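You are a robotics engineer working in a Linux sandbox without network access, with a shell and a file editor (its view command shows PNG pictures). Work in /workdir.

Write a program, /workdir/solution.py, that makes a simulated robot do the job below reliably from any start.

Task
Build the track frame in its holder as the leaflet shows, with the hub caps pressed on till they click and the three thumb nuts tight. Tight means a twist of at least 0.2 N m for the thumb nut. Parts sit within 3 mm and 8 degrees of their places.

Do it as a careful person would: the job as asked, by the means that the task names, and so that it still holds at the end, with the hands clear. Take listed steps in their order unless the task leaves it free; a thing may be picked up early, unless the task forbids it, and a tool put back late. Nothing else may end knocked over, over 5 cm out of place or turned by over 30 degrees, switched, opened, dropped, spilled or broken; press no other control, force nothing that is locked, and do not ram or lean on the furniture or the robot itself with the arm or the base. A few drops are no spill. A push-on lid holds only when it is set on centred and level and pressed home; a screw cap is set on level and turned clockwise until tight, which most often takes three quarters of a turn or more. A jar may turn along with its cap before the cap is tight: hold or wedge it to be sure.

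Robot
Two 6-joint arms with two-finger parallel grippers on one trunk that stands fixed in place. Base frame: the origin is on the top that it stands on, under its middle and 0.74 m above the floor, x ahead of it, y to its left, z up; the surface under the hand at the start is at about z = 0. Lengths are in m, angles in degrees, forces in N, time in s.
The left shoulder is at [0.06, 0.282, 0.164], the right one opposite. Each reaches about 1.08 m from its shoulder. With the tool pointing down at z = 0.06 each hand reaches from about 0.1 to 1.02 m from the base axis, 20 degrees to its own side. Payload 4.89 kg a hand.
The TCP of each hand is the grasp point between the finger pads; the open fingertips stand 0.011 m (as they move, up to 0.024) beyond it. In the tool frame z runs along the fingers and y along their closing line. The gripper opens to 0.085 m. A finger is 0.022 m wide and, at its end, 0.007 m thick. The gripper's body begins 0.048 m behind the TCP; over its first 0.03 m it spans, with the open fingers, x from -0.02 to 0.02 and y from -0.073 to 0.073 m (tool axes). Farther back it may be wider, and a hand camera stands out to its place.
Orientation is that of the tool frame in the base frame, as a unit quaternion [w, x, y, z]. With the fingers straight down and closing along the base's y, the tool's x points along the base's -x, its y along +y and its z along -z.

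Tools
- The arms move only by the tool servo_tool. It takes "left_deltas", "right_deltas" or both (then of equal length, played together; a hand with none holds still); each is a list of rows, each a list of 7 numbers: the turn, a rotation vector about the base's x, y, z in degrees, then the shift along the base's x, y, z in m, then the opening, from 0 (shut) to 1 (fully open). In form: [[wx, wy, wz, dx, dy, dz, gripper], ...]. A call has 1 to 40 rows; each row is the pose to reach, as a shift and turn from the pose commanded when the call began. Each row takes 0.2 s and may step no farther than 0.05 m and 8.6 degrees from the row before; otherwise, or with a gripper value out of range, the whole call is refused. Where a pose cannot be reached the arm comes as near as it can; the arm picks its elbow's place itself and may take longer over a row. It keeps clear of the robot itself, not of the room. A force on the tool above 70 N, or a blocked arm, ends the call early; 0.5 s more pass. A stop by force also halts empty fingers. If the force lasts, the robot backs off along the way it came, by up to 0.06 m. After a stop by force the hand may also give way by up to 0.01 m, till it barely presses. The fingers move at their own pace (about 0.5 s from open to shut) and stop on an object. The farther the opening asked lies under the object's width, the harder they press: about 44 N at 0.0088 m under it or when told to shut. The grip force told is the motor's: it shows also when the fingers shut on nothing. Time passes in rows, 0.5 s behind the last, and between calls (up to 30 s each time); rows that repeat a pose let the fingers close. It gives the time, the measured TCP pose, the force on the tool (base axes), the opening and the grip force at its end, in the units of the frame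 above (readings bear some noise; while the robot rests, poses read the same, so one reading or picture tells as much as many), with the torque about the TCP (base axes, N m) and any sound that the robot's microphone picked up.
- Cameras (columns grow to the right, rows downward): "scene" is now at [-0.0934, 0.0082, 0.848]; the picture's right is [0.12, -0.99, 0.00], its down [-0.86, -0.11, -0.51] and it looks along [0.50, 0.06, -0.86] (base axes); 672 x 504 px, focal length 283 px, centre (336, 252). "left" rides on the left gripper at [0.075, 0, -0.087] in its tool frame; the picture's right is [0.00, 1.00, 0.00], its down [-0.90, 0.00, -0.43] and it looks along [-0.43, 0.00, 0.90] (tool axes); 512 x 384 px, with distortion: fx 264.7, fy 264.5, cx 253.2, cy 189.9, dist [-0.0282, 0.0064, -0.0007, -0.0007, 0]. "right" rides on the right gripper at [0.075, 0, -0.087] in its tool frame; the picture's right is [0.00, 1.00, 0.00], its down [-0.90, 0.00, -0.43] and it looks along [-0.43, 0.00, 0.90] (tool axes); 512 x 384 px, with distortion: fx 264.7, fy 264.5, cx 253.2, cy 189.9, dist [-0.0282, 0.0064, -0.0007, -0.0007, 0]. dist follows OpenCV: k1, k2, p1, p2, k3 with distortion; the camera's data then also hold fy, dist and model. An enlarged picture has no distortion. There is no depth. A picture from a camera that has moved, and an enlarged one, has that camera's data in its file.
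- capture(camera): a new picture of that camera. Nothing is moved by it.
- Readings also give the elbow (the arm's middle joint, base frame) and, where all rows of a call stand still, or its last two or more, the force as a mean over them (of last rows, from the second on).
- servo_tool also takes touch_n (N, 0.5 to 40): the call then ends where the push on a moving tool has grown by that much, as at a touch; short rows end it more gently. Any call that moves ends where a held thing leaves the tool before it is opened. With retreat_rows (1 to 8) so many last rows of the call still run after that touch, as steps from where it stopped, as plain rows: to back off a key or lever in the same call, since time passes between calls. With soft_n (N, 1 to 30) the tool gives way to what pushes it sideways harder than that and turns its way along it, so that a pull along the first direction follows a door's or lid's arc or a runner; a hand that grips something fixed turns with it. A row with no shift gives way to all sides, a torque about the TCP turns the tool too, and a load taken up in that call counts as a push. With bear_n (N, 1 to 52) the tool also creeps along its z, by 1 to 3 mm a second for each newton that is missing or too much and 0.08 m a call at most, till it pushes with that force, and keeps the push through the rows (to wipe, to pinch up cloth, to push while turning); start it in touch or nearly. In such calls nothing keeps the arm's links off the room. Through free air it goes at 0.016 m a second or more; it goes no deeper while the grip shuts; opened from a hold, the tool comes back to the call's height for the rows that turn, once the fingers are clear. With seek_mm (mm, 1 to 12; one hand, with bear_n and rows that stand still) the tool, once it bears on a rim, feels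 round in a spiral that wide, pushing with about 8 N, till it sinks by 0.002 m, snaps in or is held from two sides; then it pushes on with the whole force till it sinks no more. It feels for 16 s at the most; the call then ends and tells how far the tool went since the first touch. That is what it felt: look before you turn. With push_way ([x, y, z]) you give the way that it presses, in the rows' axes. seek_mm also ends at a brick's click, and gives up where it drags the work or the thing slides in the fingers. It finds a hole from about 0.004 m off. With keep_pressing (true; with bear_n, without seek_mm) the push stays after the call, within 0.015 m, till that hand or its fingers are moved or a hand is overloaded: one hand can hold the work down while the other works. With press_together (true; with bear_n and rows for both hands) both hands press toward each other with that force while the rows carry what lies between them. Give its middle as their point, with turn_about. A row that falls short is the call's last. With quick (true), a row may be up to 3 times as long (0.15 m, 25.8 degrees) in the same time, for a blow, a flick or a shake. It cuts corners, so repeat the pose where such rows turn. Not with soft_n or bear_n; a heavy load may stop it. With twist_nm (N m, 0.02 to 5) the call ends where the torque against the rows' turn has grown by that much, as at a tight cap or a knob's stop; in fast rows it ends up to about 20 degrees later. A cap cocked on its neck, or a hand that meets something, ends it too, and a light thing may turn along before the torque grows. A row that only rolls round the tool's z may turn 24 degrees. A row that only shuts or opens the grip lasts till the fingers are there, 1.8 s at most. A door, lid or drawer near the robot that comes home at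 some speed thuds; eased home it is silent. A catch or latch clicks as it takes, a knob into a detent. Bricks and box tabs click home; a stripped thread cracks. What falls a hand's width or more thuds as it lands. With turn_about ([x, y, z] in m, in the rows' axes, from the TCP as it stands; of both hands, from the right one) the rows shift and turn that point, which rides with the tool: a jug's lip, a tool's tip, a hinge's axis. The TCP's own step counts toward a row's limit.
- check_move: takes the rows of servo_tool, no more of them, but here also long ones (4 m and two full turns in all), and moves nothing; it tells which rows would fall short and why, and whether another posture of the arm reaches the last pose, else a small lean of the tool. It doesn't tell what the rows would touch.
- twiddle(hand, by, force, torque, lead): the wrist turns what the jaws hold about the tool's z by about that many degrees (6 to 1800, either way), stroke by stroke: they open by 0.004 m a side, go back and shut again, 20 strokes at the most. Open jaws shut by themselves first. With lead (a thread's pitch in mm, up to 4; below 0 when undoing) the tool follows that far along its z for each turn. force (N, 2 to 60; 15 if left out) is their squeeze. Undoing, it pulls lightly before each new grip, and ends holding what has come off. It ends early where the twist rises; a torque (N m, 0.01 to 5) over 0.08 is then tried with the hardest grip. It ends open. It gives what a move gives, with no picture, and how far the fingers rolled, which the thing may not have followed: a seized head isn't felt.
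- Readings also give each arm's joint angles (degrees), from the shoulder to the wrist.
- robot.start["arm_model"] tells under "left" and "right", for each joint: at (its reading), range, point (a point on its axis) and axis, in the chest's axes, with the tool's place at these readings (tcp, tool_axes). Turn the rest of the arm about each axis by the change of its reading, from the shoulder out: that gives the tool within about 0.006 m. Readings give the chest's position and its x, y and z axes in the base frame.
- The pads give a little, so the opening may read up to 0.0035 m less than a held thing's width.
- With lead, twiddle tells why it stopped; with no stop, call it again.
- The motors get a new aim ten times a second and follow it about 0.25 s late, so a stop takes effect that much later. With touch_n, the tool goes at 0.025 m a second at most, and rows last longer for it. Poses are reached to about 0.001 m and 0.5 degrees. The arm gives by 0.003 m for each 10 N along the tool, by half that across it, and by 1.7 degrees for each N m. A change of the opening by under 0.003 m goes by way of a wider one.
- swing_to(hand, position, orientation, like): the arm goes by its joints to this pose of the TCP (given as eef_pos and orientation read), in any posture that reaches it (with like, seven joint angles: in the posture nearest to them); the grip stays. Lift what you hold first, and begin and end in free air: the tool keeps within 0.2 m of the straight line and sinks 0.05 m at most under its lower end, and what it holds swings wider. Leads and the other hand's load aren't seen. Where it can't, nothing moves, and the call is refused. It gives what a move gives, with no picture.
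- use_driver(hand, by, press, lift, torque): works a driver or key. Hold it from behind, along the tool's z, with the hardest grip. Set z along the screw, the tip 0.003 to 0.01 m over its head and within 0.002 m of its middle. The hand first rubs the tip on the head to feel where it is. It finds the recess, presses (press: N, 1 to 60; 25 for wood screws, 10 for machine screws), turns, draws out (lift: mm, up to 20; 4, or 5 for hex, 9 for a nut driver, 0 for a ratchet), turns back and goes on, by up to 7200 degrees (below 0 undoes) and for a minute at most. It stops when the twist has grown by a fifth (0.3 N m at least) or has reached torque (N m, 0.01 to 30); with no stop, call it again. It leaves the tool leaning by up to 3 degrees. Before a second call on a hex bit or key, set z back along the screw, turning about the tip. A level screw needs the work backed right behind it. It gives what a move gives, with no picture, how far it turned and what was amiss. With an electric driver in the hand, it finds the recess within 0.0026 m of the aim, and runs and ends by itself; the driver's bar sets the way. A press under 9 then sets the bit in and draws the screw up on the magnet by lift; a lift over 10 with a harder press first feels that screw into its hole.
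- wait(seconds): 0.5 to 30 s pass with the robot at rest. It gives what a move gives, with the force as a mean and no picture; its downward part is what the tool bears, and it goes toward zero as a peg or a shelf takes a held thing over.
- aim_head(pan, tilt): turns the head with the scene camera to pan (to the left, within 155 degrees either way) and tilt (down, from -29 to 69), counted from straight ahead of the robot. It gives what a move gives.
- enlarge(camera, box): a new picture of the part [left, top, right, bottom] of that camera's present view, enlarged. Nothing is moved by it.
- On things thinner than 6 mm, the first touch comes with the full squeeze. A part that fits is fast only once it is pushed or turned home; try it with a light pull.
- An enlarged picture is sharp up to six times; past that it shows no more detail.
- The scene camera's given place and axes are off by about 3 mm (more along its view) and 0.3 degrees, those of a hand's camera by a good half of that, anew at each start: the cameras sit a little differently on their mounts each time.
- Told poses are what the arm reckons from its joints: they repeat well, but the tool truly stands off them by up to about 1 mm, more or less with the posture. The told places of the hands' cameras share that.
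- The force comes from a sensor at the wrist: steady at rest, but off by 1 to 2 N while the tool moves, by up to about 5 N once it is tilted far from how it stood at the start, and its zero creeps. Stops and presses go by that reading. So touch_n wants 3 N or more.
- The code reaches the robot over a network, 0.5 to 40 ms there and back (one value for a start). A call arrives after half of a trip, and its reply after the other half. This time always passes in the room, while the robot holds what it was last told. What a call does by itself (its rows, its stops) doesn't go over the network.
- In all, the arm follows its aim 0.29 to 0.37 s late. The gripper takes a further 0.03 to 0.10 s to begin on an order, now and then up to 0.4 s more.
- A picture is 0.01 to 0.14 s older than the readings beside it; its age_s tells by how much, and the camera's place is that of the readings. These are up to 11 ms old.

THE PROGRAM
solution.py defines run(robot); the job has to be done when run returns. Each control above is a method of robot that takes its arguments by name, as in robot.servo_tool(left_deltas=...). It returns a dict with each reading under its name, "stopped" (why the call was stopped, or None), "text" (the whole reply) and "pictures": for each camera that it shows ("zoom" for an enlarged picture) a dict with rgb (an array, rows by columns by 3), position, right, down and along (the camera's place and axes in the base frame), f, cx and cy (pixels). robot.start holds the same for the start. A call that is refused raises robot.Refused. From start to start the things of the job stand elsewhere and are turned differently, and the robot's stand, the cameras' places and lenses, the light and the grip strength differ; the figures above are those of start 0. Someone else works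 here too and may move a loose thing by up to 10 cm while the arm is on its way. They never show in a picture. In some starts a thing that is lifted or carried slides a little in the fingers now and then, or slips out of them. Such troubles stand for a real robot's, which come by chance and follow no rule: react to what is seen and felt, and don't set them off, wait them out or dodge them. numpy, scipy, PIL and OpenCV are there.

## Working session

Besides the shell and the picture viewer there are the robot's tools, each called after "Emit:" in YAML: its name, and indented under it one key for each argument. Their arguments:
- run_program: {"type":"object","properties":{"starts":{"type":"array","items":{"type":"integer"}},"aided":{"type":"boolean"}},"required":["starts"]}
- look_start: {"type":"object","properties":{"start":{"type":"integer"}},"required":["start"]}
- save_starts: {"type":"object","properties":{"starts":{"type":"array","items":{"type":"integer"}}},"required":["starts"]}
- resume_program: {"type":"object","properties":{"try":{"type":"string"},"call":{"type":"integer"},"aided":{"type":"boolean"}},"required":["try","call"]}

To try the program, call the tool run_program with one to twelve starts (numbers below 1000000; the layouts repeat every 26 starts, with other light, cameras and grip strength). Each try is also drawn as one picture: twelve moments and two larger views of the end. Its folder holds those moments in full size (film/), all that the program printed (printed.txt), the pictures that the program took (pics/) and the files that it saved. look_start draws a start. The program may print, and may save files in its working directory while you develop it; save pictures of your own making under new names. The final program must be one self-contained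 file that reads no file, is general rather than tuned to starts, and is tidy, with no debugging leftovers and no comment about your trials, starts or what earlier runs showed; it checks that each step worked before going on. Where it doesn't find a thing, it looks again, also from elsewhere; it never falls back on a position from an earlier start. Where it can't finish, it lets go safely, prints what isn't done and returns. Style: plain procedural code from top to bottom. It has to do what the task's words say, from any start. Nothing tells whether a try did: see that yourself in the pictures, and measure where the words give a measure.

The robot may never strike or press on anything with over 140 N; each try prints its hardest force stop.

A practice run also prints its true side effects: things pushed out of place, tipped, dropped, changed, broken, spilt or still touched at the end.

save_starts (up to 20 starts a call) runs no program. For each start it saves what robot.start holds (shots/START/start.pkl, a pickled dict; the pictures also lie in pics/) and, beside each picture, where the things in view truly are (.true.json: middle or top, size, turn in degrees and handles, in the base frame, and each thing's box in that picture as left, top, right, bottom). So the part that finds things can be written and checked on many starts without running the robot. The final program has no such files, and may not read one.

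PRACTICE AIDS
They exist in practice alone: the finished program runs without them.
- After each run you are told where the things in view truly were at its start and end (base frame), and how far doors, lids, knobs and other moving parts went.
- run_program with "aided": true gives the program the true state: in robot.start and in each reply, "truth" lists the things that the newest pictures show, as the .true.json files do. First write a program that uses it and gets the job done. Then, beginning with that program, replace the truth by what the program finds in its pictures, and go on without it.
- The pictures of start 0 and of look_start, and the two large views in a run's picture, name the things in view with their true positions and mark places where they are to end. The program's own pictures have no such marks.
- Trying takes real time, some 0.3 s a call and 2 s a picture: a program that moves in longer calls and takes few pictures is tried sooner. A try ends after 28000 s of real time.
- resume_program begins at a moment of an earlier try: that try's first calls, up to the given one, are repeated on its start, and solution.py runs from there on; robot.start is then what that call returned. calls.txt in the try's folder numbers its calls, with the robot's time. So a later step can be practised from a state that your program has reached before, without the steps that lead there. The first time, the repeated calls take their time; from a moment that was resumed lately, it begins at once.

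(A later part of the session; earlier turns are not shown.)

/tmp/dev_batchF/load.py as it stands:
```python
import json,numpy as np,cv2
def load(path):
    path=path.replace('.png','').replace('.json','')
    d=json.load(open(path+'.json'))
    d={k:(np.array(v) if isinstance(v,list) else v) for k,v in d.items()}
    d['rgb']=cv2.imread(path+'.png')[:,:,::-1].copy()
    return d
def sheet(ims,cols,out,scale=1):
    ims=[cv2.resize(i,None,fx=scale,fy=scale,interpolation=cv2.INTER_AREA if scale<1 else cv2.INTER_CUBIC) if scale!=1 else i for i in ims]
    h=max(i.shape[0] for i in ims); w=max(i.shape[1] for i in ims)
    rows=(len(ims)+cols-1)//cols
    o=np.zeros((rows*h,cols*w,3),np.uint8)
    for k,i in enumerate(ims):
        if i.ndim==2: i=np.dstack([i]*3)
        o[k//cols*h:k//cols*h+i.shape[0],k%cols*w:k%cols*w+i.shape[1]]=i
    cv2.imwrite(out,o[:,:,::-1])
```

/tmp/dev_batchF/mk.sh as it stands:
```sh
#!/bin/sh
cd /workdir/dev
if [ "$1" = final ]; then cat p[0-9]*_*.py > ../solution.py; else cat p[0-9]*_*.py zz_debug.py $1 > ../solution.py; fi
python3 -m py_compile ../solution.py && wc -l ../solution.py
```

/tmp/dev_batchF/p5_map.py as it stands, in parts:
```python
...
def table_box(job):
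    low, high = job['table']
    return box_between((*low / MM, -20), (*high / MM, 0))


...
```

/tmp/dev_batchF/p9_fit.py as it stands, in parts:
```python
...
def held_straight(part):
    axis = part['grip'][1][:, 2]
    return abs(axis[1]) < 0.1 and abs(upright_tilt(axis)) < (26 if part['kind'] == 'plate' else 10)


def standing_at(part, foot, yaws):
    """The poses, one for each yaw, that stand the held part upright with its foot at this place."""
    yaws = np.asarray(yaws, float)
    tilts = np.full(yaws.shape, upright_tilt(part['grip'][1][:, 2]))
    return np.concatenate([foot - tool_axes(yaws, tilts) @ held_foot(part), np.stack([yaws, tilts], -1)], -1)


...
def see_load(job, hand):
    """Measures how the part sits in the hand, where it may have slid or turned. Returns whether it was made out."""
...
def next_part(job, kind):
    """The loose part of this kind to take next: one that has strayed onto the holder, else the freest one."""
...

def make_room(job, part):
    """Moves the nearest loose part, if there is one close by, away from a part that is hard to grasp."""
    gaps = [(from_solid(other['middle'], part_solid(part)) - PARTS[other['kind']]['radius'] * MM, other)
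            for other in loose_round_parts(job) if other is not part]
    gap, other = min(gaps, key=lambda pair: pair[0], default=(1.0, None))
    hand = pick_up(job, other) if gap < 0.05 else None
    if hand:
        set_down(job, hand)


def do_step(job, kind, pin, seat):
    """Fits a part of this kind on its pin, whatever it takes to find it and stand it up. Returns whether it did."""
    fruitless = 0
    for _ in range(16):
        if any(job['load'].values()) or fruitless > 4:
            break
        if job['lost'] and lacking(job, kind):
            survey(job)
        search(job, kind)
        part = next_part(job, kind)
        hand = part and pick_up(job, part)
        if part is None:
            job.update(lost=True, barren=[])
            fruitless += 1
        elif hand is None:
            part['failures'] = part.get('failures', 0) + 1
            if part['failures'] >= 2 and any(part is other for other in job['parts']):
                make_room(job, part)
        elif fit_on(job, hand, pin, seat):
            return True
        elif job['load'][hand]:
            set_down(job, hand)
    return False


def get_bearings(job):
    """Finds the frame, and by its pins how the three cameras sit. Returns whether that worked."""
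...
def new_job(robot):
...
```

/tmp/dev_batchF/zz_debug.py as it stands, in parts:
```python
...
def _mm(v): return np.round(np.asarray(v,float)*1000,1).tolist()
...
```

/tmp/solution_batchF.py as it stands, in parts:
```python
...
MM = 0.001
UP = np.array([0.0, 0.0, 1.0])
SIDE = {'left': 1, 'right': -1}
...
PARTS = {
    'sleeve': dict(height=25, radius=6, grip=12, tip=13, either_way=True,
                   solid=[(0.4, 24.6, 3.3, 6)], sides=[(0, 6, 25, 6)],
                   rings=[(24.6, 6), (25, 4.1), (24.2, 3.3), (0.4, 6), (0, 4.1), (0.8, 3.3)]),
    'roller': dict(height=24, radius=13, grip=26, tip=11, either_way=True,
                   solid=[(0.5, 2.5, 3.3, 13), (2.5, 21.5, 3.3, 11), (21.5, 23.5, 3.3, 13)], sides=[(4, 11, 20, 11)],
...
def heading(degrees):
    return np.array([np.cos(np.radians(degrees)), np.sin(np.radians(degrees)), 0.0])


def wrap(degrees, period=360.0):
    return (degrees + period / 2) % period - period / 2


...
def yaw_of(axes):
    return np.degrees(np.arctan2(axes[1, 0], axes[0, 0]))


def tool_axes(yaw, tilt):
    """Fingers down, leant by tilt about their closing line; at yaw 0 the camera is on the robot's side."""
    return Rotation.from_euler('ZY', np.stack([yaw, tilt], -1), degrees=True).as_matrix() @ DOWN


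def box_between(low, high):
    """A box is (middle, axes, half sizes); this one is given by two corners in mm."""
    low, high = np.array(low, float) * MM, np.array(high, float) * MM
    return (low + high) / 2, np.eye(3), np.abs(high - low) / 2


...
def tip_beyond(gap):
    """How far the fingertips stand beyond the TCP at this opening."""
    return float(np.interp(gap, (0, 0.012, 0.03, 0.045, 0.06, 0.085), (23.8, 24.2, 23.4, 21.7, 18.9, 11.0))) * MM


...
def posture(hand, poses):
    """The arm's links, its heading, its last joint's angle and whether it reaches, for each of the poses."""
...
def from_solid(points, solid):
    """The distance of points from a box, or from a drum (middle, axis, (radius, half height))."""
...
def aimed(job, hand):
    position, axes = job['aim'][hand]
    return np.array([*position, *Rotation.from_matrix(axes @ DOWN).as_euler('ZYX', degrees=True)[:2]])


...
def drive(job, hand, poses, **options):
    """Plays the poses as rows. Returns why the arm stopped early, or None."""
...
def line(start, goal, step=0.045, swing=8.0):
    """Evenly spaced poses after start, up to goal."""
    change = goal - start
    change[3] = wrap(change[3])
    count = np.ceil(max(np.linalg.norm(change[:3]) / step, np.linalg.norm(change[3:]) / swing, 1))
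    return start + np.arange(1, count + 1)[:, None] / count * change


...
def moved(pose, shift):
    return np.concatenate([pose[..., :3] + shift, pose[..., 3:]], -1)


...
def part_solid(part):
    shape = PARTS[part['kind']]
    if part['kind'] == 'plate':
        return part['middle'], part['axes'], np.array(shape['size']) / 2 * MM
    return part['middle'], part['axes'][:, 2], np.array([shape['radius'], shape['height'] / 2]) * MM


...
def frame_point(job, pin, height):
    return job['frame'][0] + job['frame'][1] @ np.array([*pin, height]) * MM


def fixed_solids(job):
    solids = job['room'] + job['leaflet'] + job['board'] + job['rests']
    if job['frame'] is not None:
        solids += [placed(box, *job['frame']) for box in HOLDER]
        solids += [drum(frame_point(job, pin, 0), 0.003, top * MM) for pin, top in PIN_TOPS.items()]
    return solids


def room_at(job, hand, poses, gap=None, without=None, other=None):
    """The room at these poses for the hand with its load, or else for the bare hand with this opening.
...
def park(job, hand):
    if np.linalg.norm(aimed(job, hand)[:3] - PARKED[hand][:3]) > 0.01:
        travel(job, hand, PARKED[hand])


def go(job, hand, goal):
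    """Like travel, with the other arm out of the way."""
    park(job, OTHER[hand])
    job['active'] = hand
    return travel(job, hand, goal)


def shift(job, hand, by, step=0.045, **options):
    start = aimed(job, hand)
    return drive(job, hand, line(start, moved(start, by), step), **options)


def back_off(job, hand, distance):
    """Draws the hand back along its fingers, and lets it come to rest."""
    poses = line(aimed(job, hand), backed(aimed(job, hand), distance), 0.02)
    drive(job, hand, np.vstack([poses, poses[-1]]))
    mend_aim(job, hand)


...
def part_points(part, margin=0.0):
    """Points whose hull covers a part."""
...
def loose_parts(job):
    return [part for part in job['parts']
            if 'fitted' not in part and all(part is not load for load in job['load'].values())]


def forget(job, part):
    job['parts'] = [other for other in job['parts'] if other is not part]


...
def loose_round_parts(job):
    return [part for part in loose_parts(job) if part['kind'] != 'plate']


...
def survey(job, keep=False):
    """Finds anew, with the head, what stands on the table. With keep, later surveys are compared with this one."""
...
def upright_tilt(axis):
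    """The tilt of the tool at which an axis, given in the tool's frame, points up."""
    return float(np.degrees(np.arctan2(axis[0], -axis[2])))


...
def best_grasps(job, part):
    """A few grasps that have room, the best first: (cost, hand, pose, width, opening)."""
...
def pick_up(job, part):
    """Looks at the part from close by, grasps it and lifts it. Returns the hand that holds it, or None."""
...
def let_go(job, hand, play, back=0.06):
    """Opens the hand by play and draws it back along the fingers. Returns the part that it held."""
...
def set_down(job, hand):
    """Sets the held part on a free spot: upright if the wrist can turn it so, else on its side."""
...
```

```bash
cd /workdir/dev; cat p4*.py; grep -n "rests\|RESTS" p[0-9]*.py
```

```text
# ---------------------------------------------------------------- moving
# job is a dict with all that is known: the robot and its last reply, for each hand the pose that it is
# told to hold (aim), its opening and its load, and the solids and parts on the table.

STAND = HEAD_POST + [drum(base_of(hand), 0.076, 0.025) for hand in SIDE]
PARKED = {hand: np.array([0.45, 0.39 * side, 0.45, 0, 0]) for hand, side in SIDE.items()}
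GIVE = 0.0004  # m that the arm yields for each N


def call(job, tool, **arguments):
    """Calls one of the robot's tools and notes what the microphone picked up."""
    reply = getattr(job['robot'], tool)(**arguments)
    job['sounds'] += str(reply.get('heard') or '')
    return reply


def reading(job, hand, name):
    return np.array(job['reply'][f'{hand}_{name}'])


def measured(job, hand):
    w, x, y, z = reading(job, hand, 'orientation')
    return reading(job, hand, 'eef_pos'), Rotation.from_quat([x, y, z, w]).as_matrix()


def aimed(job, hand):
    position, axes = job['aim'][hand]
    return np.array([*position, *Rotation.from_matrix(axes @ DOWN).as_euler('ZYX', degrees=True)[:2]])


def lose_aim(job, hand, give=0.0):
    """After a stop the pose that the arm holds is known from readings alone."""
    position, axes = measured(job, hand)
    job['aim'][hand], job['readings'][hand] = (position - give, axes), 1


def mend_aim(job, hand):
    """Each move in free air lands with its own small error, so the readings are averaged."""
    job['readings'][hand] += 1
    share = 1 / job['readings'][hand]
    (position, axes), (read, read_axes) = job['aim'][hand], measured(job, hand)
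    job['aim'][hand] = position + share * (read - position), turn(rotvec(read_axes @ axes.T), share) @ axes


def drive(job, hand, poses, **options):
    """Plays the poses as rows. Returns why the arm stopped early, or None."""
    for first in range(0, len(poses), 40):
        some = np.array(poses[first:first + 40])
        position, axes = job['aim'][hand]
        goals = tool_axes(some[:, 3], some[:, 4])
        turns = rotvec(goals @ axes.T)
        for before, here in zip(turns, turns[1:]):
            if np.linalg.norm(here - before) > 180:
                here *= 1 - 360 / np.linalg.norm(here)
        rows = np.column_stack([turns, some[:, :3] - position,
                                np.full(len(some), min(job['gap'][hand] / FULL_GAP, 1.0))])
        job['reply'] = call(job, 'servo_tool', **{hand + '_deltas': rows.tolist()}, **options)
        job['aim'][hand] = some[-1, :3], goals[-1]
        give = GIVE * reading(job, hand, 'force')
        if job['reply']['stopped']:
            lose_aim(job, hand)
            return job['reply']['stopped']
        if 'bear_n' in options:
            lose_aim(job, hand, give * UP)
        elif np.linalg.norm(measured(job, hand)[0] - some[-1, :3]) > 0.002 + np.linalg.norm(give):
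            lose_aim(job, hand)
            return 'fell short'
    return None


def line(start, goal, step=0.045, swing=8.0):
    """Evenly spaced poses after start, up to goal."""
    change = goal - start
    change[3] = wrap(change[3])
    count = np.ceil(max(np.linalg.norm(change[:3]) / step, np.linalg.norm(change[3:]) / swing, 1))
    return start + np.arange(1, count + 1)[:, None] / count * change


def sweep(hand, start, goal, step=0.045, swing=8.0):
    """Like line, but round the arm's base, and turning the way that the last joint allows."""
    ends, base = np.array([start, goal]), base_of(hand)
    facing = posture(hand, ends)['facing']
    ends[:, 3] = facing + wrap(ends[:, 3] - facing)
    out = ends[:, :3] - base
    ends[:, 0], ends[:, 1] = np.hypot(out[:, 0], out[:, 1]), np.arctan2(out[:, 1], out[:, 0])
    change = ends[1] - ends[0]
    length = np.linalg.norm(change[:3] * (1, ends[:, 0].max(), 1))
    count = np.ceil(max(length / step, np.linalg.norm(change[3:]) / swing, 1))
    poses = ends[0] + np.arange(1, count + 1)[:, None] / count * change
    poses[:, :2] = base[:2] + poses[:, :1] * np.column_stack([np.cos(poses[:, 1]), np.sin(poses[:, 1])])
    return poses


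def moved(pose, shift):
    return np.concatenate([pose[..., :3] + shift, pose[..., 3:]], -1)


def backed(pose, distance):
    """The pose drawn back along the fingers."""
    return moved(pose, -distance * tool_axes(pose[..., 3], pose[..., 4])[..., 2])


def raised(pose, level):
    return backed(pose, max(level - pose[2], 0) / np.cos(np.radians(pose[4])))


def part_solid(part):
    shape = PARTS[part['kind']]
    if part['kind'] == 'plate':
        return part['middle'], part['axes'], np.array(shape['size']) / 2 * MM
    return part['middle'], part['axes'][:, 2], np.array([shape['radius'], shape['height'] / 2]) * MM


def arm_links(hand, pose):
    """The links of an arm at this pose, with one more for its gripper."""
    return posture(hand, pose[None])['links'] + [(backed(pose[None], 0.11)[:, :3],
                                                  backed(pose[None], 0.04)[:, :3], 0.085)]


def frame_point(job, pin, height):
    return job['frame'][0] + job['frame'][1] @ np.array([*pin, height]) * MM


def fixed_solids(job):
    solids = job['room'] + job['leaflet'] + job['board'] + job['rests']
    if job['frame'] is not None:
        solids += [placed(box, *job['frame']) for box in HOLDER]
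        solids += [drum(frame_point(job, pin, 0), 0.003, top * MM) for pin, top in PIN_TOPS.items()]
    return solids


def room_at(job, hand, poses, gap=None, without=None, other=None):
    """The room at these poses for the hand with its load, or else for the bare hand with this opening.

    The other arm is taken to be parked unless its pose is given.
    """
    load = job['load'][hand]
    points = load['points'] if load and gap is None else None
    if gap is None:
        gap = load['gap'] if load else max(job['gap'][hand], reading(job, hand, 'finger_gap'))
    solids = fixed_solids(job) + [part_solid(part) for part in job['parts'] if part is not without and part is not load]
    others = arm_links(OTHER[hand], PARKED[OTHER[hand]] if other is None else other)
    return free_room(hand, poses, gap, solids, others, points)


def route(job, hand, goal):
    """Legs of poses that lead to the goal clear of everything, as low as may be; None if there are none."""
    start, other, load = aimed(job, hand), aimed(job, OTHER[hand]), job['load'][hand]
    needs = np.minimum(room_at(job, hand, np.array([start, goal]), other=other) - 0.001, 0.007)
    if needs[1] < -0.001:
        return None
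    if np.linalg.norm(start[:2] - goal[:2]) < 0.03 and np.abs(wrap(start[3:] - goal[3:])).max() < 12:
        if room_at(job, hand, line(start, goal, 0.008), other=other).min() >= max(needs.min(), 0):
            return [line(start, goal)]
    hang = max(0.024, load['points'][:, 2].max() if load and load['kind'] != 'plate' else 0)
    levels = hang + np.array((0.038, 0.052, 0.069, 0.09, 0.12, 0.16, 0.22, 0.29))
    chance = np.random.default_rng(0)
    for trial in range(250):
        level = levels[trial] if trial < len(levels) else chance.uniform(levels[0], 0.13 + trial * 0.001)
        stops = [raised(start, level), raised(goal, level)]
        if trial >= len(levels):
            if trial % 3 == 0:
                stops[0] = moved(start, UP * max(level - start[2], 0))
            direct = sweep(hand, *stops)
            via = direct[chance.integers(len(direct))] + chance.normal(size=5) * (0.07, 0.07, 0.03, 25, 8)
            via[2], via[4] = max(via[2], level), via[4] * chance.uniform()
            stops.insert(1, via)
        fine = np.vstack([sweep(hand, a, b, 0.012, 4.0) for a, b in zip(stops, stops[1:])])
        if any(room_at(job, hand, some, other=other).min() < 0.007 for some in (fine[::4], fine)):
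            continue
        if (np.abs(np.diff(posture(hand, fine)['roll'])) > 30).any():
            continue
        if all(room_at(job, hand, line(a, b, 0.01), other=other).min() >= need
               for (a, b), need in zip(((start, stops[0]), (stops[-1], goal)), needs)):
            legs = [(start, stops[0])] + list(zip(stops, stops[1:])) + [(stops[-1], goal)]
            return [line(a, b) if k in (0, len(legs) - 1) else sweep(hand, a, b)
                    for k, (a, b) in enumerate(legs) if np.abs(a - b).max() > 1e-4]
    return None


def ease_off(job, hand):
    """Takes an arm a small step away from the end of a joint's range, or from the robot's body."""
    start, steps = aimed(job, hand), np.diag((0.005, 0.005, 0.005, 12, 6))[::-1]
    poses = moved(start + np.vstack([size * steps for size in (1, -1, 2, -2, 4, -4)]), UP * 0.002)
    room = room_at(job, hand, poses, other=aimed(job, OTHER[hand]))
    good = (room > 0) & (wrist_turn(hand, start, poses) < 60) & (poses[:, 2] > start[2])
    for pose in poses[good][np.argsort(-room[good], kind='stable')]:
        if drive(job, hand, line(aimed(job, hand), pose)) != 'fell short':
            break


def travel(job, hand, goal):
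    """Takes the hand through free air to the goal. Returns None, or why it is not there."""
    for again in (False, True):
        if again or not posture(hand, aimed(job, hand)[None])['reaches'][0]:
            ease_off(job, hand)
        legs, stopped = route(job, hand, np.array(goal, float)), None
        if legs is None:
            return 'no way'
        for leg in legs:
            stopped = drive(job, hand, np.vstack([leg, leg[-1]]) if leg is legs[-1] else leg)
            if stopped:
                break
            mend_aim(job, hand)
        if stopped != 'fell short':
            break
    return stopped


def park(job, hand):
    if np.linalg.norm(aimed(job, hand)[:3] - PARKED[hand][:3]) > 0.01:
        travel(job, hand, PARKED[hand])


def go(job, hand, goal):
    """Like travel, with the other arm out of the way."""
    park(job, OTHER[hand])
    job['active'] = hand
    return travel(job, hand, goal)


def shift(job, hand, by, step=0.045, **options):
    start = aimed(job, hand)
    return drive(job, hand, line(start, moved(start, by), step), **options)


def back_off(job, hand, distance):
    """Draws the hand back along its fingers, and lets it come to rest."""
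    poses = line(aimed(job, hand), backed(aimed(job, hand), distance), 0.02)
    drive(job, hand, np.vstack([poses, poses[-1]]))
    mend_aim(job, hand)


def set_gap(job, hand, gap):
    """Opens or shuts the fingers where the hand stands, and returns the gap that they reach."""
    job['gap'][hand] = gap
    drive(job, hand, [aimed(job, hand)] * 2)
    return float(reading(job, hand, 'finger_gap'))
p4_move.py:126:    solids = job['room'] + job['leaflet'] + job['board'] + job['rests']
p5_map.py:11:RESTS = [box_between((-36, y - 6, -15), (36, y + 6, -3)) for y in (-63, 63)]
p6_parts.py:79:    plain = uncovered(chart, box_points([placed(HOLDER[0], *job['frame'])] + job['rests'], 0.004))
p7_look.py:88:        if plate and not job['rests']:
p7_look.py:89:            job['rests'] = [placed(box, plate['middle'], plate['axes']) for box in RESTS]
p7_look.py:93:    for box, margin in [(box, 0.016) for box in taken + job['rests']] + [(box, 0.062) for box in job['leaflet'][1:2]]:
p7_look.py:260:    """The plate's place from its holes, on its rests or off them."""
p9_fit.py:5:NUT_RESTS, TIPS_ON_NUT = 57, 53  # mm: the heights of a nut's foot on the thread's start, and of the fingertips on it
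p9_fit.py:290:        if lower_onto(job, hand, place, exact[0], PIN_TOPS.get(pin, 60), NUT_RESTS if kind == 'nut' else seat):
p9_fit.py:379:               frame=None, room=STAND, leaflet=[], board=[], rests=[], parts=[], barren=[], dropped=set(), sounds='')
```

```bash
cd /workdir/dev; sed -n '/^def fixed_solids/,/^$/p;/^def obstacles/,/^$/p;/^def part_solid/,/^$/p;/^def part_points/,/^$/p;/^def on_holder/,/^$/p;/^def forget/,/^$/p;/^def lacking/,/^$/p;/^def loose_parts/,/^$/p;/^def from_solid/,/^$/p;/^def tip_beyond/,/^$/p;/^def finger_boxes/,/^$/p;/^def fit_plate/,/^$/p' p[0-9]*.py; grep -n "'plate'" p1_head.py; sed -n '/^def survey/,/^def /p' p7*.py p6*.py; ls ../runs/030_start49 ../runs/030_start49/film
```

```text
def tip_beyond(gap):
    """How far the fingertips stand beyond the TCP at this opening."""
    return float(np.interp(gap, (0, 0.012, 0.03, 0.045, 0.06, 0.085), (23.8, 24.2, 23.4, 21.7, 18.9, 11.0))) * MM

def finger_boxes(gap):
    tip, half = tip_beyond(gap) / MM, gap / 2 / MM
    return [box_between((-width, sign * (half + inner), tip - high), (width, sign * (half + outer), tip - low))
            for width, inner, outer, low, high in ((11, 0, 7, 0, 38), (11, 7, 14, 7, 40), (19, 2, 31, 37, 60))
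            for sign in (-1, 1)]

def from_solid(points, solid):
    """The distance of points from a box, or from a drum (middle, axis, (radius, half height))."""
    middle, axes, half = solid
    local = (points - middle) @ axes
    if len(half) == 2:
        local = np.stack([np.sqrt(np.maximum(((points - middle) ** 2).sum(-1) - local ** 2, 0)), local], -1)
    beyond = np.abs(local) - half
    return np.linalg.norm(np.maximum(beyond, 0), axis=-1) + np.minimum(beyond.max(-1), 0)

def part_solid(part):
    shape = PARTS[part['kind']]
    if part['kind'] == 'plate':
        return part['middle'], part['axes'], np.array(shape['size']) / 2 * MM
    return part['middle'], part['axes'][:, 2], np.array([shape['radius'], shape['height'] / 2]) * MM

def fixed_solids(job):
    solids = job['room'] + job['leaflet'] + job['board'] + job['rests']
    if job['frame'] is not None:
        solids += [placed(box, *job['frame']) for box in HOLDER]
        solids += [drum(frame_point(job, pin, 0), 0.003, top * MM) for pin, top in PIN_TOPS.items()]
    return solids

def part_points(part, margin=0.0):
    """Points whose hull covers a part."""
    middle, axes, half = part_solid(part)
    if part['kind'] == 'plate':
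        return surface_points((middle, axes, half + margin), 0.009)
    rim = circle(0, half[0] + margin, 20)[0]
    return middle + np.vstack([rim + UP * sign * (half[1] + margin) for sign in (-1, 1)]) @ part['axes'].T

def loose_parts(job):
    return [part for part in job['parts']
            if 'fitted' not in part and all(part is not load for load in job['load'].values())]

def forget(job, part):
    job['parts'] = [other for other in job['parts'] if other is not part]

def lacking(job, kind):
    return surplus(job, kind) < 0

def on_holder(job, part):
    return (np.abs((part['middle'] - job['frame'][0]) @ job['frame'][1])[:2] < HOLDER[0][2][:2]).all()

def fit_plate(job, hand, plate):
    """The plate's place from its holes, on its rests or off them."""
    views = [look(job, hand), look_at(job, hand, plate['middle'], 0.07)]
    fits = []
    for level in (plate['middle'][2], 0.003, 0.009, 0.015):
        start = onto_level(views[0], project(views[0], plate['middle']), level)
        start, _ = best_place(views[:1], PARTS['plate'], start, plate['axes'], LEVEL * 0.014, 0.0008)
        fits.append(fit_body(views, PARTS['plate'], start, plate['axes'], np.eye(3) * 0.003, np.eye(3) * 2,
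                             (3.0, 2.0, 1.5, 1.0, 0.7, 0.5, 0.35)))
    return dict(max(fits, key=lambda fit: fit['share']), kind='plate')

26:         + [('cap', SPROCKET_SHAFT, 45), ('cap', IDLER_SHAFT, 45), ('plate', (0, 0), 45)]
59:    'plate': dict(height=6, size=(58, 224, 6), grip=58, tip=-4, either_way=False, spacing=4,
def survey(job, keep=False):
    """Finds anew, with the head, what stands on the table. With keep, later surveys are compared with this one."""
    chart = scene_map(job)
    find_fixtures(job, chart)
    if not used_up(job, 'plate'):
        plate = find_plate(job, chart)
        job['parts'] = [part for part in job['parts'] if part['kind'] != 'plate'] + ([plate] if plate else [])
        if plate and not job['rests']:
            job['rests'] = [placed(box, plate['middle'], plate['axes']) for box in RESTS]
    job['unseen'] = under(table_box(job), -0.03) & WITHIN_REACH & (MAP_X > 0)
    job['unseen'] &= (np.hypot(MAP_X - 0.06, np.abs(MAP_Y) - 0.42) > 0.09) & ((MAP_X > 0.08) | (np.abs(MAP_Y) > 0.07))
    taken = [placed(HOLDER[0], *job['frame'])] + [part_solid(part) for part in job['parts'] if part['kind'] == 'plate']
    for box, margin in [(box, 0.016) for box in taken + job['rests']] + [(box, 0.062) for box in job['leaflet'][1:2]]:
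        job['unseen'] &= ~under(box, margin)
    update_parts(job, chart, None if keep else changes_since(job, chart))
    if keep:
        job['before'] = chart['rgb'], sum('fitted' in part for part in job['parts'])
    job['lost'] = False


def in_sight(job, hand, pose, points, margin):
../runs/030_start49:
calls.txt
film
film.png
pics
printed.txt
solution.py

../runs/030_start49/film:
00_0s.png
01_35s.png
02_60s.png
03_96s.png
04_142s.png
05_178s.png
06_256s.png
07_318s.png
08_437s.png
09_574s.png
10_649s.png
11_739s.png
```

View /workdir/runs/030_start49/film/11_739s.png

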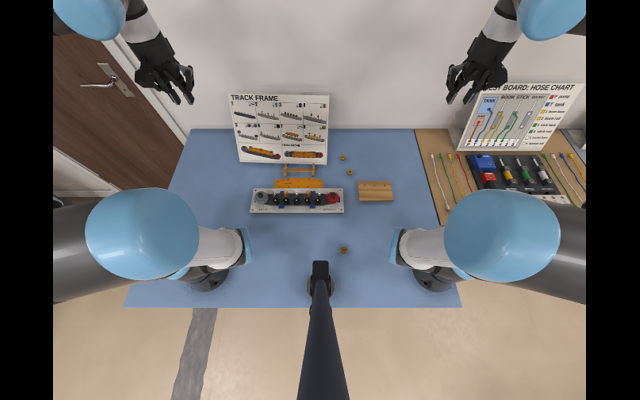

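```bash
cd /workdir/dev; cat t49.py | head -40; sed -n '/^def find_plate/,/^def /p' p6*.py; sed -n '/^def examine/,/^def /p' p7*.py; sed -n '/^def free_room/,/^def /p' p3*.py; cat x_press.py | head -40; cat ../runs/030_start49/printed.txt; tail -5 ../runs/030_start49/calls.txt
```

```text
import glob,json,numpy as np,cv2,sys
from load import load,sheet
import dv
from dv import *
R='/workdir/runs/030_start49/'
files=sorted(glob.glob(R+'pics/*.png'),key=lambda f:int(f.split('/')[-1].split('_')[0]))[3:]
calls=[(int(l.split()[0]),l.split()[3]) for l in open(R+'calls.txt') if l.split()[3] in('capture','enlarge')]
P={c[0]:f for c,f in zip(calls,files)}
if __name__=='__main__':
    ims=[]
    for c,f in P.items():
        if c<350 or 'zoom' in f: continue
        im=load(f)['rgb']
        if 'scene' in f: im=im[90:330,176:496]
        im=cv2.resize(im,(320,240),interpolation=cv2.INTER_AREA); cv2.putText(im,str(c)+f.split('_')[-1][0],(2,16),0,.6,(255,0,0),2); ims.append(im)
    print(len(ims)); sheet(ims[:20],5,'/tmp/s49.png')
def find_plate(job, chart):
    """The plate is the long yellow patch; its holes tell which way round it lies."""
    yellow = chart['yellow'] & under(table_box(job)) & uncovered(chart, box_points(job['leaflet'][:1], 0.004))
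    pixel, yaw, contrast = best_rectangle(yellow, (56, 220), 8)
    if contrast < 0.5:
        return None
    tries = []
    for axes in (turn(UP, yaw + more + half) for more in (-1.5, 0, 1.5) for half in (0, 180)):
        tries.append((*best_place([chart], PARTS['plate'], onto_level(chart, pixel, 0.015), axes,
                                  LEVEL * 0.009, 0.001), axes))
    middle, edges, axes = max(tries, key=lambda found: found[1])
    fit = fit_body([chart], PARTS['plate'], middle, axes, LEVEL * 0.002, [UP], (2.0, 1.5, 1.0))
    return dict(kind='plate', middle=fit['middle'], axes=fit['axes'], score=edges, sure=True, examined=False)


def loose_parts(job):
def examine(job, hand, part):
    """Takes a close look at a loose part and at what stands round it. Returns whether the part is there."""
    chart = hand_map(job, hand)
    fit = fit_plate(job, hand, part) if part['kind'] == 'plate' else identify(job, hand, part, chart)
    there = fit is not None and fit['share'] > 0.5 and not any(
        'fitted' in other and other['kind'] == fit['kind'] and not apart(other, fit) for other in job['parts'])
    if there:
        part.update(kind=fit['kind'], middle=fit['middle'], axes=fit['axes'], score=2.0, sure=True, examined=True)
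    else:
        dismiss(job, part)
    update_parts(job, chart, keep=part)
    return there


def fit_pins(job, wide, close):
def free_room(hand, poses, gap, solids, others, load=None):
    """For each pose the least room (m, at most 0.02) that arm, hand and load have; below 0 they would hit.

    others are the other arm's links; load holds points of the carried part in the tool's frame.
    """
    reaches = posture(hand, poses)['reaches']
    if not reaches.all():
        room = np.full(len(poses), -1.0)
        if reaches.any():
            room[reaches] = free_room(hand, poses[reaches], gap, solids, others, load)
        return room
    arm = posture(hand, poses)
    points, need = tool_points(gap)
    if load is not None:
        points, need = np.vstack([points, load]), np.concatenate([need, np.zeros(len(load))])
    tool = poses[:, None, :3] + points @ arm['axes'].transpose(0, 2, 1)
    balls, radii = link_balls(arm['links'][2:])
    points, need = np.concatenate([tool, balls], 1), np.concatenate([need, radii + 0.012])
    room = np.minimum(0.02, (balls[..., 2] - radii).min(1) - 0.012)
    room = np.minimum(room, (tool[..., 2] - need[:tool.shape[1]]).min(1) * 10)
    near = np.concatenate([tool, balls[:, -21:]], 1)
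    near_need = np.concatenate([need[:tool.shape[1]] + 0.016, radii[-21:] + 0.012])
    for link in arm['links'][:3]:
        room = np.minimum(room, (from_link(near, link) - near_need).min(1))
    room = np.minimum(room, from_link(tool[:, ::3], arm['links'][4]).min(1) - 0.02)
    for link in others:
        room = np.minimum(room, (from_link(points[:, ::2], link) - need[::2]).min(1) - 0.025)
    low, high = (points - need[:, None]).min(1), (points + need[:, None]).max(1)
    for solid in solids:
        size = np.linalg.norm(solid[2]) + 0.02
        close = (room > -0.01) & (solid[0] > low - size).all(1) & (solid[0] < high + size).all(1)
        if close.any():
            room[close] = np.minimum(room[close], (from_solid(points[close], solid) - need).min(1))
    return room

_N=[0]; _sd=screw_down
def screw_down(job, hand):
    robot=job['robot']; h=hand; yaw=aimed(job,h)[3]; n=_N[0]; _N[0]+=1
    strong=reading(job,h,'finger_force')>35
    def ny():
        t=robot.capture(camera=h).get('truth',[]); r=[x['yaw'] for x in t if 'nut' in x['name'] and np.hypot(*(x['centre'][:2]-xy))<.02]
        return int(r[0]) if r else 999
    def Mz(): return reading(job,h,'moment')[2]
    def M(): return '%.2f'%Mz()
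    def over(gap):
        set_gap(job,h,0.036)
        pose=np.array([*xy,0.065+tip_beyond(gap),yaw,0])
        drive(job,h,line(aimed(job,h),np.array([*xy,pose[2]+0.008,aimed(job,h)[3],0]),0.008))
        back=(yaw-aimed(job,h)[3])%360
        if 5<back<340: drive(job,h,rolled(aimed(job,h),-back,23))
        set_gap(job,h,gap); idle=Mz()
        drive(job,h,line(aimed(job,h),moved(pose,-UP*0.003),0.002),touch_n=5)
        return idle
    def lift():
        drive(job,h,line(aimed(job,h),np.array([*xy,0.1,aimed(job,h)[3],0]),0.005))
    out=[]
    if strong:
        nut, foot = job['load'][hand], foot_now(job, hand)
        first = standing_at(nut, foot, yaw - np.linspace(8, 296, 37))
        drive(job, hand, moved(first, -UP * np.linspace(0.0003, 0.0012, 37)[:, None]), twist_nm=0.15)
        start = np.array([*foot_now(job, hand)[:2], TIPS_ON_NUT * MM + tip_beyond(nut['gap']), yaw, 0]); xy=start[:2]
        let_go(job, hand, 0.008, 0.0)
        for k in range(5): full_stroke(job,h,start)
        def side(thr,pace,rows=40):
            set_gap(job,h,0.036); more=max(thr+regrip(job,h,start)-Mz(),0.03)
            s=drive(job,h,rolled(aimed(job,h),rows*pace-1e-6,pace),twist_nm=more)
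            return s
        for k in range(12):
            if side(0.11,3.0): break
        out.append('k%d y%d'%(k,ny()))
        s=side(0.14,0.5); out.append('S.14 r%s y%d'%(s[15:17] if s else '-',ny()))
        for thr in (0.16,0.2,0.24,0.28):
            if n==0:
                s=side(thr,0.5); out.append('S%.2f r%s y%d'%(thr,s[15:17] if s else '-',ny())); continue
A plate has slipped out of the left hand and has to be found again.
A plate has slipped out of the left hand and has to be found again.
Not done: plate at (0, 0) not fitted; nut at (10, -95) not fitted; nut at (10, 0) not fitted; nut at (10, 95) not fitted
509 734.1 s servo_tool
510 734.2 s capture
511 734.4 s capture
512 734.4 s enlarge
513 739.2 s servo_tool
```

```bash
cd /workdir/dev; python3 - <<'E'
s=open('p9_fit.py').read()
old=s[s.index('def make_room(job, part):'):s.index('def do_step(')]
new='''def ways_to_push(job, plate):
    """Pushes on an end of the plate that slide it to where it can be grasped, the shortest first: (hand, poses)."""
    solids, points = fixed_solids(job) + [part_solid(part) for part in loose_parts(job)], part_points(plate)
    least = [min(from_solid(points, solid).min(), 0.004) - 0.003 for solid in solids]
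    for far, side, skew in product(np.arange(0.07, 0.34, 0.03), (90, -90), (0, 3, -3)):
        yaw = yaw_of(plate['axes']) + side
        way, end = heading(yaw + skew), plate['middle'] - heading(yaw) * PARTS['plate']['size'][1] / 2 * MM
        swept = np.vstack([points + way * part_way for part_way in np.linspace(0, far, 8)])
        if (from_solid(swept * (1, 1, 0), table_box(job)).max() > MM
                or any(from_solid(swept, solid).min() < room for solid, room in zip(solids, least))
                or not best_grasps(job, dict(plate, middle=plate['middle'] + way * (far - 0.03)))):
            continue
        for hand, roll in product(SIDE, (90, -90)):
            start = np.array([*(end - way * 0.022)[:2], 0.002 + tip_beyond(0), wrap(yaw + roll), 0])
            poses = line(start, moved(start, way * (far + 0.015)), 0.005)
            if room_at(job, hand, poses, 0.0).min() > 0.003 and np.ptp(posture(hand, poses)['roll']) < 90:
                yield hand, poses


def push_clear(job, plate):
    """Slides the plate along the table with the shut fingertips. It then has to be found again."""
    forget(job, plate)
    job['lost'] = True
    for hand, poses in islice(ways_to_push(job, plate), 6):
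        job['gap'][hand] = 0
        if go(job, hand, moved(poses[0], UP * 0.02)):
            continue
        stopped = drive(job, hand, line(aimed(job, hand), poses[0], 0.003), touch_n=5)
        if not stopped:
            drive(job, hand, poses, touch_n=12)
            shift(job, hand, poses[0, :3] - poses[2, :3])
        back_off(job, hand, 0.05)
        if not stopped:
            return


def make_room(job, part):
    """For a part that is hard to grasp: moves a close neighbour away, or else slides a fallen plate clear."""
    gaps = [(from_solid(other['middle'], part_solid(part)) - PARTS[other['kind']]['radius'] * MM, other)
            for other in loose_round_parts(job) if other is not part]
    gap, other = min(gaps, key=lambda pair: pair[0], default=(1.0, None))
    hand = pick_up(job, other) if gap < 0.05 else None
    if hand:
        set_down(job, hand)
    elif part['kind'] == 'plate' and part['middle'][2] < 0.011:
        push_clear(job, part)


'''
open('p9_fit.py','w').write(s.replace(old,new))
s=open('p5_map.py').read()
s=s.replace("RESTS = [box_between((-36, y - 6, -15), (36, y + 6, -3)) for y in (-63, 63)]",
"RESTS = [box_between((-12, -75, -15), (12, 75, -8))] + [\n    box_between((-36, y - 6, -15), (36, y + 6, -3)) for y in (-63, 63)]")
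open('p5_map.py','w').write(s)
E
cat > x_push.py <<'E'

# test: the plate is let fall beside the holder first
def fit_on(job, hand, pin, seat):
    ok=see_load(job,hand)
    print('GOT PLATE', hand, 'straight', held_straight(job['load'][hand]), ok)
    set_down(job,hand)
    return True
_pc=push_clear
def push_clear(job, plate):
    print('PUSH from', _mm((plate['middle']-job['frame'][0])@job['frame'][1]), 'yaw %.1f'%wrap(yaw_of(plate['axes'])-yaw_of(job['frame'][1])), 'up %.3f'%plate['axes'][2,2])
    return _pc(job,plate)
_wp=ways_to_push
def ways_to_push(job, plate):
    for h,p in _wp(job,plate):
        print('  way',h,_mm((p[-1,:3]-p[0,:3])@job['frame'][1]),int(p[0,3])); yield h,p
def run(robot):
    job=new_job(robot)
    rng=np.random.default_rng(int(abs(robot.start['pictures']['scene']['position'][0])*1e6))
    get_bearings(job); survey(job,keep=True)
    plate=next_part(job,'plate'); hand=pick_up(job,plate)
    o,ax=job['frame']
    spin = yaw_of(ax) - yaw_of(tool_axes(0.0, upright_tilt(plate['grip'][1][:, 2])) @ plate['grip'][1])
    far=np.sign(ax[0,0]); done=False
    for side in ((far,-far) if rng.uniform()<0.6 else (-far,far)):
        for y in rng.permutation([0,40,-40,80,-80,120,-120]):
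            for more in (0,180):
                pose=standing_at(plate,frame_point(job,(side*91.5,y),17),spin+more)
                if not done and room_at(job,hand,pose[None],plate['gap']+0.01)[0]>0.001 and room_at(job,hand,moved(pose,-UP*0.016)[None]*1.0,None) is not None:
                    P=plate['points']@tool_axes(*pose[3:]).T+pose[:3]-UP*0.016
                    if min(from_solid(P,s).min() for s in job['rests']+job['board']+[part_solid(p) for p in loose_parts(job)])<0.002: continue
                    if go(job,hand,pose) is None:
                        done=True; print('DROP at',side*91.5,y)
    let_go(job,hand,0.01); forget(job,plate); job['lost']=True; job['dropped'].add('plate')
    print('RESULT',do_step(job,'plate',(0,0),45))
    for h in SIDE: park(job,h)
E
grep -n "def _mm\|def _say\|^def run\|_run" zz_debug.py | head; ./mk.sh x_push.py
```

```text
6:def _say(*a):
9:def _mm(v): return np.round(np.asarray(v,float)*1000,1).tolist()
73:_run=run
74:def run(robot):
75:    try: _run(_Robot(robot))
2203 ../solution.py
```

```bash
cd /workdir/dev; cat zz_debug.py | head -70; sed -n '/^def used_up/,/^$/p;/^def surplus/,/^$/p;/^def search/,/^def /p' p[0-9]*.py
```

```text
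# ======== development only ========
import pickle, time, traceback
_LOG=open('log.txt','w'); _REC=[]; _J={}
def _say(*a):
    j=_J.get('job'); t=j['reply'].get('clock',0) if j else 0
    print('%6.1f'%t,'#%d'%len(_REC),*a,file=_LOG,flush=True)
def _mm(v): return np.round(np.asarray(v,float)*1000,1).tolist()
def _p(part): return '%s%s%s'%(part['kind'],_mm(part['middle']),'' if part['axes'][2,2]>.997 else np.round(part['axes'][:,2],2).tolist())+('' if part.get('sure',1) else '?')
def _wrap(name,show):
    f=globals()[name]
    def g(*a,**k):
        t=time.process_time(); r=f(*a,**k)
        try:
            s=show(r,*a,**k)
            if s is not None: _say(name,s,'cpu%.1f'%(time.process_time()-t) if time.process_time()-t>3 else '')
        except Exception as e: _say(name,'showfail',repr(e))
        return r
    globals()[name]=g
class _Robot:
    def __init__(s,r): s._r=r; s.start=r.start; s.Refused=r.Refused
    def __getattr__(s,name):
        f=getattr(s._r,name)
        def g(**k):
            r=f(**k); q={x:y for x,y in r.items() if x not in('pictures','arm_model')}
            q['pictures']={c:{x:y for x,y in p.items() if x!='rgb'} for c,p in r.get('pictures',{}).items()}
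            _REC.append((name,k,q))
            if r.get('heard'): _say('SOUND',name,r['heard'])
            return r
        return g
def _drv(r,job,hand,poses,**o):
    if r or o or len(poses)==13 and job['gap'][hand]==0 and not job['load'][hand]: return '%s %s %s F%s M%s g%.1f %s %s'%(hand[0],o,_mm(measured(job,hand)[0]),reading(job,hand,'force').tolist(),reading(job,hand,'moment').tolist(),1e3*reading(job,hand,'finger_gap'),'foot%s'%_mm(foot_now(job,hand)-job['frame'][0]) if job['load'][hand] else 'yaw%.0f'%aimed(job,hand)[3],(r or '')[:90])
_wrap('drive',_drv)
_wrap('travel',lambda r,job,hand,goal:'%s %s %s'%(hand[0],np.round(goal,3).tolist(),r) if r else None)
_wrap('calibrate',lambda r,job,hand:'%s %s mount%s frame%s yaw%.2f'%(hand,r,_mm(job['mount'][hand]),_mm(job['frame'][0]),yaw_of(job['frame'][1])))
def missing_kinds(job): return [k for k in PARTS if lacking(job,k)]
_wrap('survey',lambda r,job,**k:'missing%s '%missing_kinds(job)+' '.join(_p(p) for p in loose_parts(job)))
_wrap('go_to_see',lambda r,job,hands,place,*a,**k:'%s %s %s'%(r,_mm(place),r and np.round(aimed(job,r),2).tolist()))
_wrap('update_parts',lambda r,job,*a,**k:'n%d missing%s unsure %s'%(len(job['parts']),missing_kinds(job),[_p(p) for p in loose_parts(job) if not p['sure']]) if missing_kinds(job) or len(job['parts'])!=18 else None)
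_wrap('fit_standing',lambda r,job,views,part,kind:'%s share%.2f n%d moved%s'%(_p(r),r['share'],r['count'],_mm(r['middle']-part['middle'])))
_wrap('fit_any_way',lambda r,*a:'%s share%.2f n%d'%(_p(r),r['share'],r['count']))
_wrap('fit_plate',lambda r,*a:'%s yaw%.2f share%.2f n%d'%(_p(r),yaw_of(r['axes']),r['share'],r['count']))
_wrap('reach_over',lambda r,job,part:'%s %s'%(_p(part),r and (r[0],np.round(r[1],3).tolist(),round(job['gap'][r[0]],3))))
_wrap('pick_up',lambda r,job,part:'%s %s %s'%(part['kind'],r,r and (_mm(part['grip'][0]),'gap%.1f'%(part['gap']*1e3))))
_LAST={}
_fb=fit_body
def fit_body(*a,**k):
    _LAST['fit']=r=_fb(*a,**k); return r
_wrap('see_load',lambda r,job,hand:'%s grip%s axis%s share%.2f gap%.1f'%(r,_mm(job['load'][hand]['grip'][0]),np.round(np.degrees(job['load'][hand]['grip'][1][:2,2]),1).tolist(),_LAST['fit']['share'],1e3*job['load'][hand]['gap']))
_wrap('see_pins',lambda r,job,hand,pin:'%s d%s yaw%.2f share%.2f n%d'%(pin,_mm(r[0]-job['frame'][0]),yaw_of(r[1]),_LAST['fit']['share'],_LAST['fit']['count']))
_wrap('fitting_yaw',lambda r,*a:'None' if r is None else None)
_wrap('is_seated',lambda r,job,hand,part,place,seat:'%s d%s share%.2f'%(r,_mm(_LAST['fit']['middle']-place-UP*(seat+PARTS[part['kind']]['height']/2)*MM),_LAST['fit']['share']))
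_wrap('examine',lambda r,job,hand,part:None if r else 'DISMISSED '+_p(part)); _wrap('make_room',lambda r,*a:'')
_wrap('bears_twist',lambda r,job,hand,start:'%s force%.0f'%(r,reading(job,hand,'finger_force'))); _wrap('twist_from_above',lambda r,*a:str(r)); _wrap('ease_off',lambda r,job,hand:str(np.round(aimed(job,hand),3).tolist()))
_wrap('press_cap',lambda r,*a:str(r)); _wrap('screw_down',lambda r,*a:str(r)); _wrap('set_down',lambda r,job,hand:str(job['load'][hand] is None))
_wrap('do_step',lambda r,job,*a:'%s %s ================'%(a,r))
def _dump(job,tag):
    import gzip
    j={k:v for k,v in job.items() if k not in('robot','before','lens','reply')}; j['reply']={k:v for k,v in job['reply'].items() if k!='pictures'}
    j['lens']={h:{k:(v if k!='rgb' else np.zeros_like(v)) for k,v in l.items() if k in('rgb','eye','axes','f','centre')} for h,l in job['lens'].items()}
    _JOBS[len(_REC),tag]=gzip.compress(pickle.dumps(j),1)
_JOBS={}
def _pre(name):
    f=globals()[name]
    def g(job,*a,**k):
        _dump(job,name); return f(job,*a,**k)
    globals()[name]=g
for _n in ('pick_up','fit_on','set_down','examine','survey'): _pre(_n)
_nj=new_job
def surplus(job, kind):
    """How many more parts of this kind are known for sure than the leaflet asks for."""
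    return sum(part['kind'] == kind and part['sure'] for part in job['parts']) - sum(step[0] == kind for step in STEPS)

def used_up(job, kind):
    return (sum(part['kind'] == kind and 'fitted' in part for part in job['parts'])
            == sum(step[0] == kind for step in STEPS))

def search(job, kind):
    """Looks with the hands, at doubtful parts and at what has not been seen, till no part of this kind is lacking."""
    from_frame = np.hypot(MAP_X - job['frame'][0][0], MAP_Y - job['frame'][0][1])
    for _ in range(40):
        if kind == 'plate' or not lacking(job, kind):
            break
        depth = cv2.distanceTransform(job['unseen'].view(np.uint8), cv2.DIST_L2, 5)
        doubts = [(promise(job, part, kind), part) for part in loose_round_parts(job)
                  if not part['examined'] and not (part['sure'] and part['kind'] == kind)]
        worth, part = max(doubts, key=lambda doubt: doubt[0], default=(-1, None))
        if worth >= (1.1 if depth.max() >= 24 else 0.5 if depth.max() >= 6 else 0):
            hand = go_to_see(job, SIDE, part['middle'], 0.19)
            part['examined'] = True
            if hand:
                examine(job, hand, part)
        elif depth.max() >= 6:
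            spot = np.unravel_index((np.minimum(depth, 45) - 60 * from_frame - 99 * (depth < 5)).argmax(), MAP_SIZE)
            away = np.hypot(MAP_X - MAP_X[spot], MAP_Y - MAP_Y[spot])
            near = (job['unseen'] & (away < 0.25))[::20, ::20]
            points = np.column_stack([MAP_X[::20, ::20][near], MAP_Y[::20, ::20][near], np.full(near.sum(), MAP_Z)])
            hand = go_to_see(job, SIDE, np.array([MAP_X[spot], MAP_Y[spot], MAP_Z]), 0.27, points)
            if hand:
                update_parts(job, hand_map(job, hand, 2))
            job['unseen'] &= away > 0.035
        else:
            break
    for part in loose_round_parts(job):
        if on_holder(job, part) and not part['sure'] and part['kind'] != 'nut' and not lacking(job, kind):
            forget(job, part)


def tints(view, part):
```

```bash
cd /workdir/dev; cat jj.py; sed -n 70,90p zz_debug.py; cat dv.py | head -12; ls ../runs | grep -v 030_ | tail -30 | tr '\n' ' '
```

```text
"""job helpers for offline work"""
import pickle,gzip,sys
from dv import *
import rr,replay as rp
def jobs(run): return pickle.load(open(f'/workdir/runs/{run}/jobs.pkl','rb'))
class Pics:
    """serves recorded replies from a call number on"""
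    def __init__(s,run,at):
        s.start,s.rec=rr.load(run); s.files=rp.pic_files(run,s.rec); s.i=at
    def __getattr__(s,name):
        def g(**k):
            n,k0,r=s.rec[s.i]; s.i+=1
            assert n==name,(s.i,n,name)
            r=dict(r); r['pictures']={c:dict(p,rgb=cv2.imread(s.files[s.i])[...,::-1].copy()) for c,p in r['pictures'].items()}
            return r
        return g
def getjob(run,call,tag):
    j=pickle.loads(gzip.decompress(jobs(run)[call,tag])); j['robot']=Pics(run,call); return j

class Run:
    """views of any picture call of a run"""
    def __init__(s,run):
        s.run=run; s.p=Pics(run,0); s.rec=s.p.rec; s.jobs=jobs(run); s.log=open(f'/workdir/runs/{run}/log.txt').read().splitlines()
    def job(s,call):
        key=max((k for k in s.jobs if k[0]<=call),key=lambda k:k[0]); j=pickle.loads(gzip.decompress(s.jobs[key]))
        j['reply']=next(r for n,k,r in s.rec[:call][::-1] if 'left_eef_pos' in r and n not in('capture','enlarge'))
        j['robot']=s.p; s.p.i=call; return j
    def view(s,call):
        j=s.job(call-1); n,k,r=s.rec[call-1]
        return look(j,k['camera'],k.get('box'))
    def before(s,call,name='enlarge'): return next(c for c in range(call-1,0,-1) if s.rec[c-1][0]==name)
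def overlay(view,fit,size=(400,300),colour=(0,255,0)):
    im=view['rgb'][...,::-1].copy()
    for u in outline(view,PARTS[fit['kind']],fit['middle'],fit['axes'])[1]: cv2.circle(im,tuple(np.round(u*16).astype(int)),22,colour,-1,cv2.LINE_AA,4)
    return cv2.resize(im,size,interpolation=cv2.INTER_AREA)
def sheet(out,ims,cols):
    ims=list(ims)
    while len(ims)%cols: ims.append(0*ims[0])
    cv2.imwrite(out,np.vstack([np.hstack(ims[i:i+cols]) for i in range(0,len(ims),cols)]))
_nj=new_job
def new_job(robot):
    _J['job']=j=_nj(robot); return j
_run=run
def run(robot):
    try: _run(_Robot(robot))
    except Exception:
        _say(traceback.format_exc()); print(traceback.format_exc()[-600:])
    finally:
        s=dict(robot.start); pickle.dump((s,_REC),open('rec.pkl','wb')); pickle.dump(_JOBS,open('jobs.pkl','wb'))
import glob,json,os
from load import load,sheet
_src=''.join(open(f).read() for f in sorted(glob.glob(os.path.dirname(os.path.abspath(__file__))+'/p[0-9]*_*.py')))
exec(compile(_src,'sol','exec'))
def lv(path):
    p=load(path)
    A=np.stack([p['right'],p['down'],p['along']],1); u,_,vt=np.linalg.svd(A)
    rgb=p['rgb']; f=p['f']; c=np.array([p['cx'],p['cy']])-0.5
    if 'dist' in p:
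        K=np.array([[f,0,c[0]],[0,p['fy'],c[1]],[0,0,1]]); K2=K.copy(); K2[1,1]=f
        rgb=cv2.undistort(rgb,K,p['dist'],None,K2)
    return dict(rgb=rgb,eye=p['position'],axes=u@vt,f=f,centre=c)
026_start64 026_start68 026_start70 026_start71 026_start73 026_start75 026_start76 026_start78 026_start79 027_start0 027_start16 027_start71 027_start8 028_start16 028_start28 028_start70 028_start71 028_start78 029_start25 029_start26 029_start39 029_start40 029_start41 029_start42 029_start43 029_start44 029_start45 029_start46 029_start47 029_start48 
```

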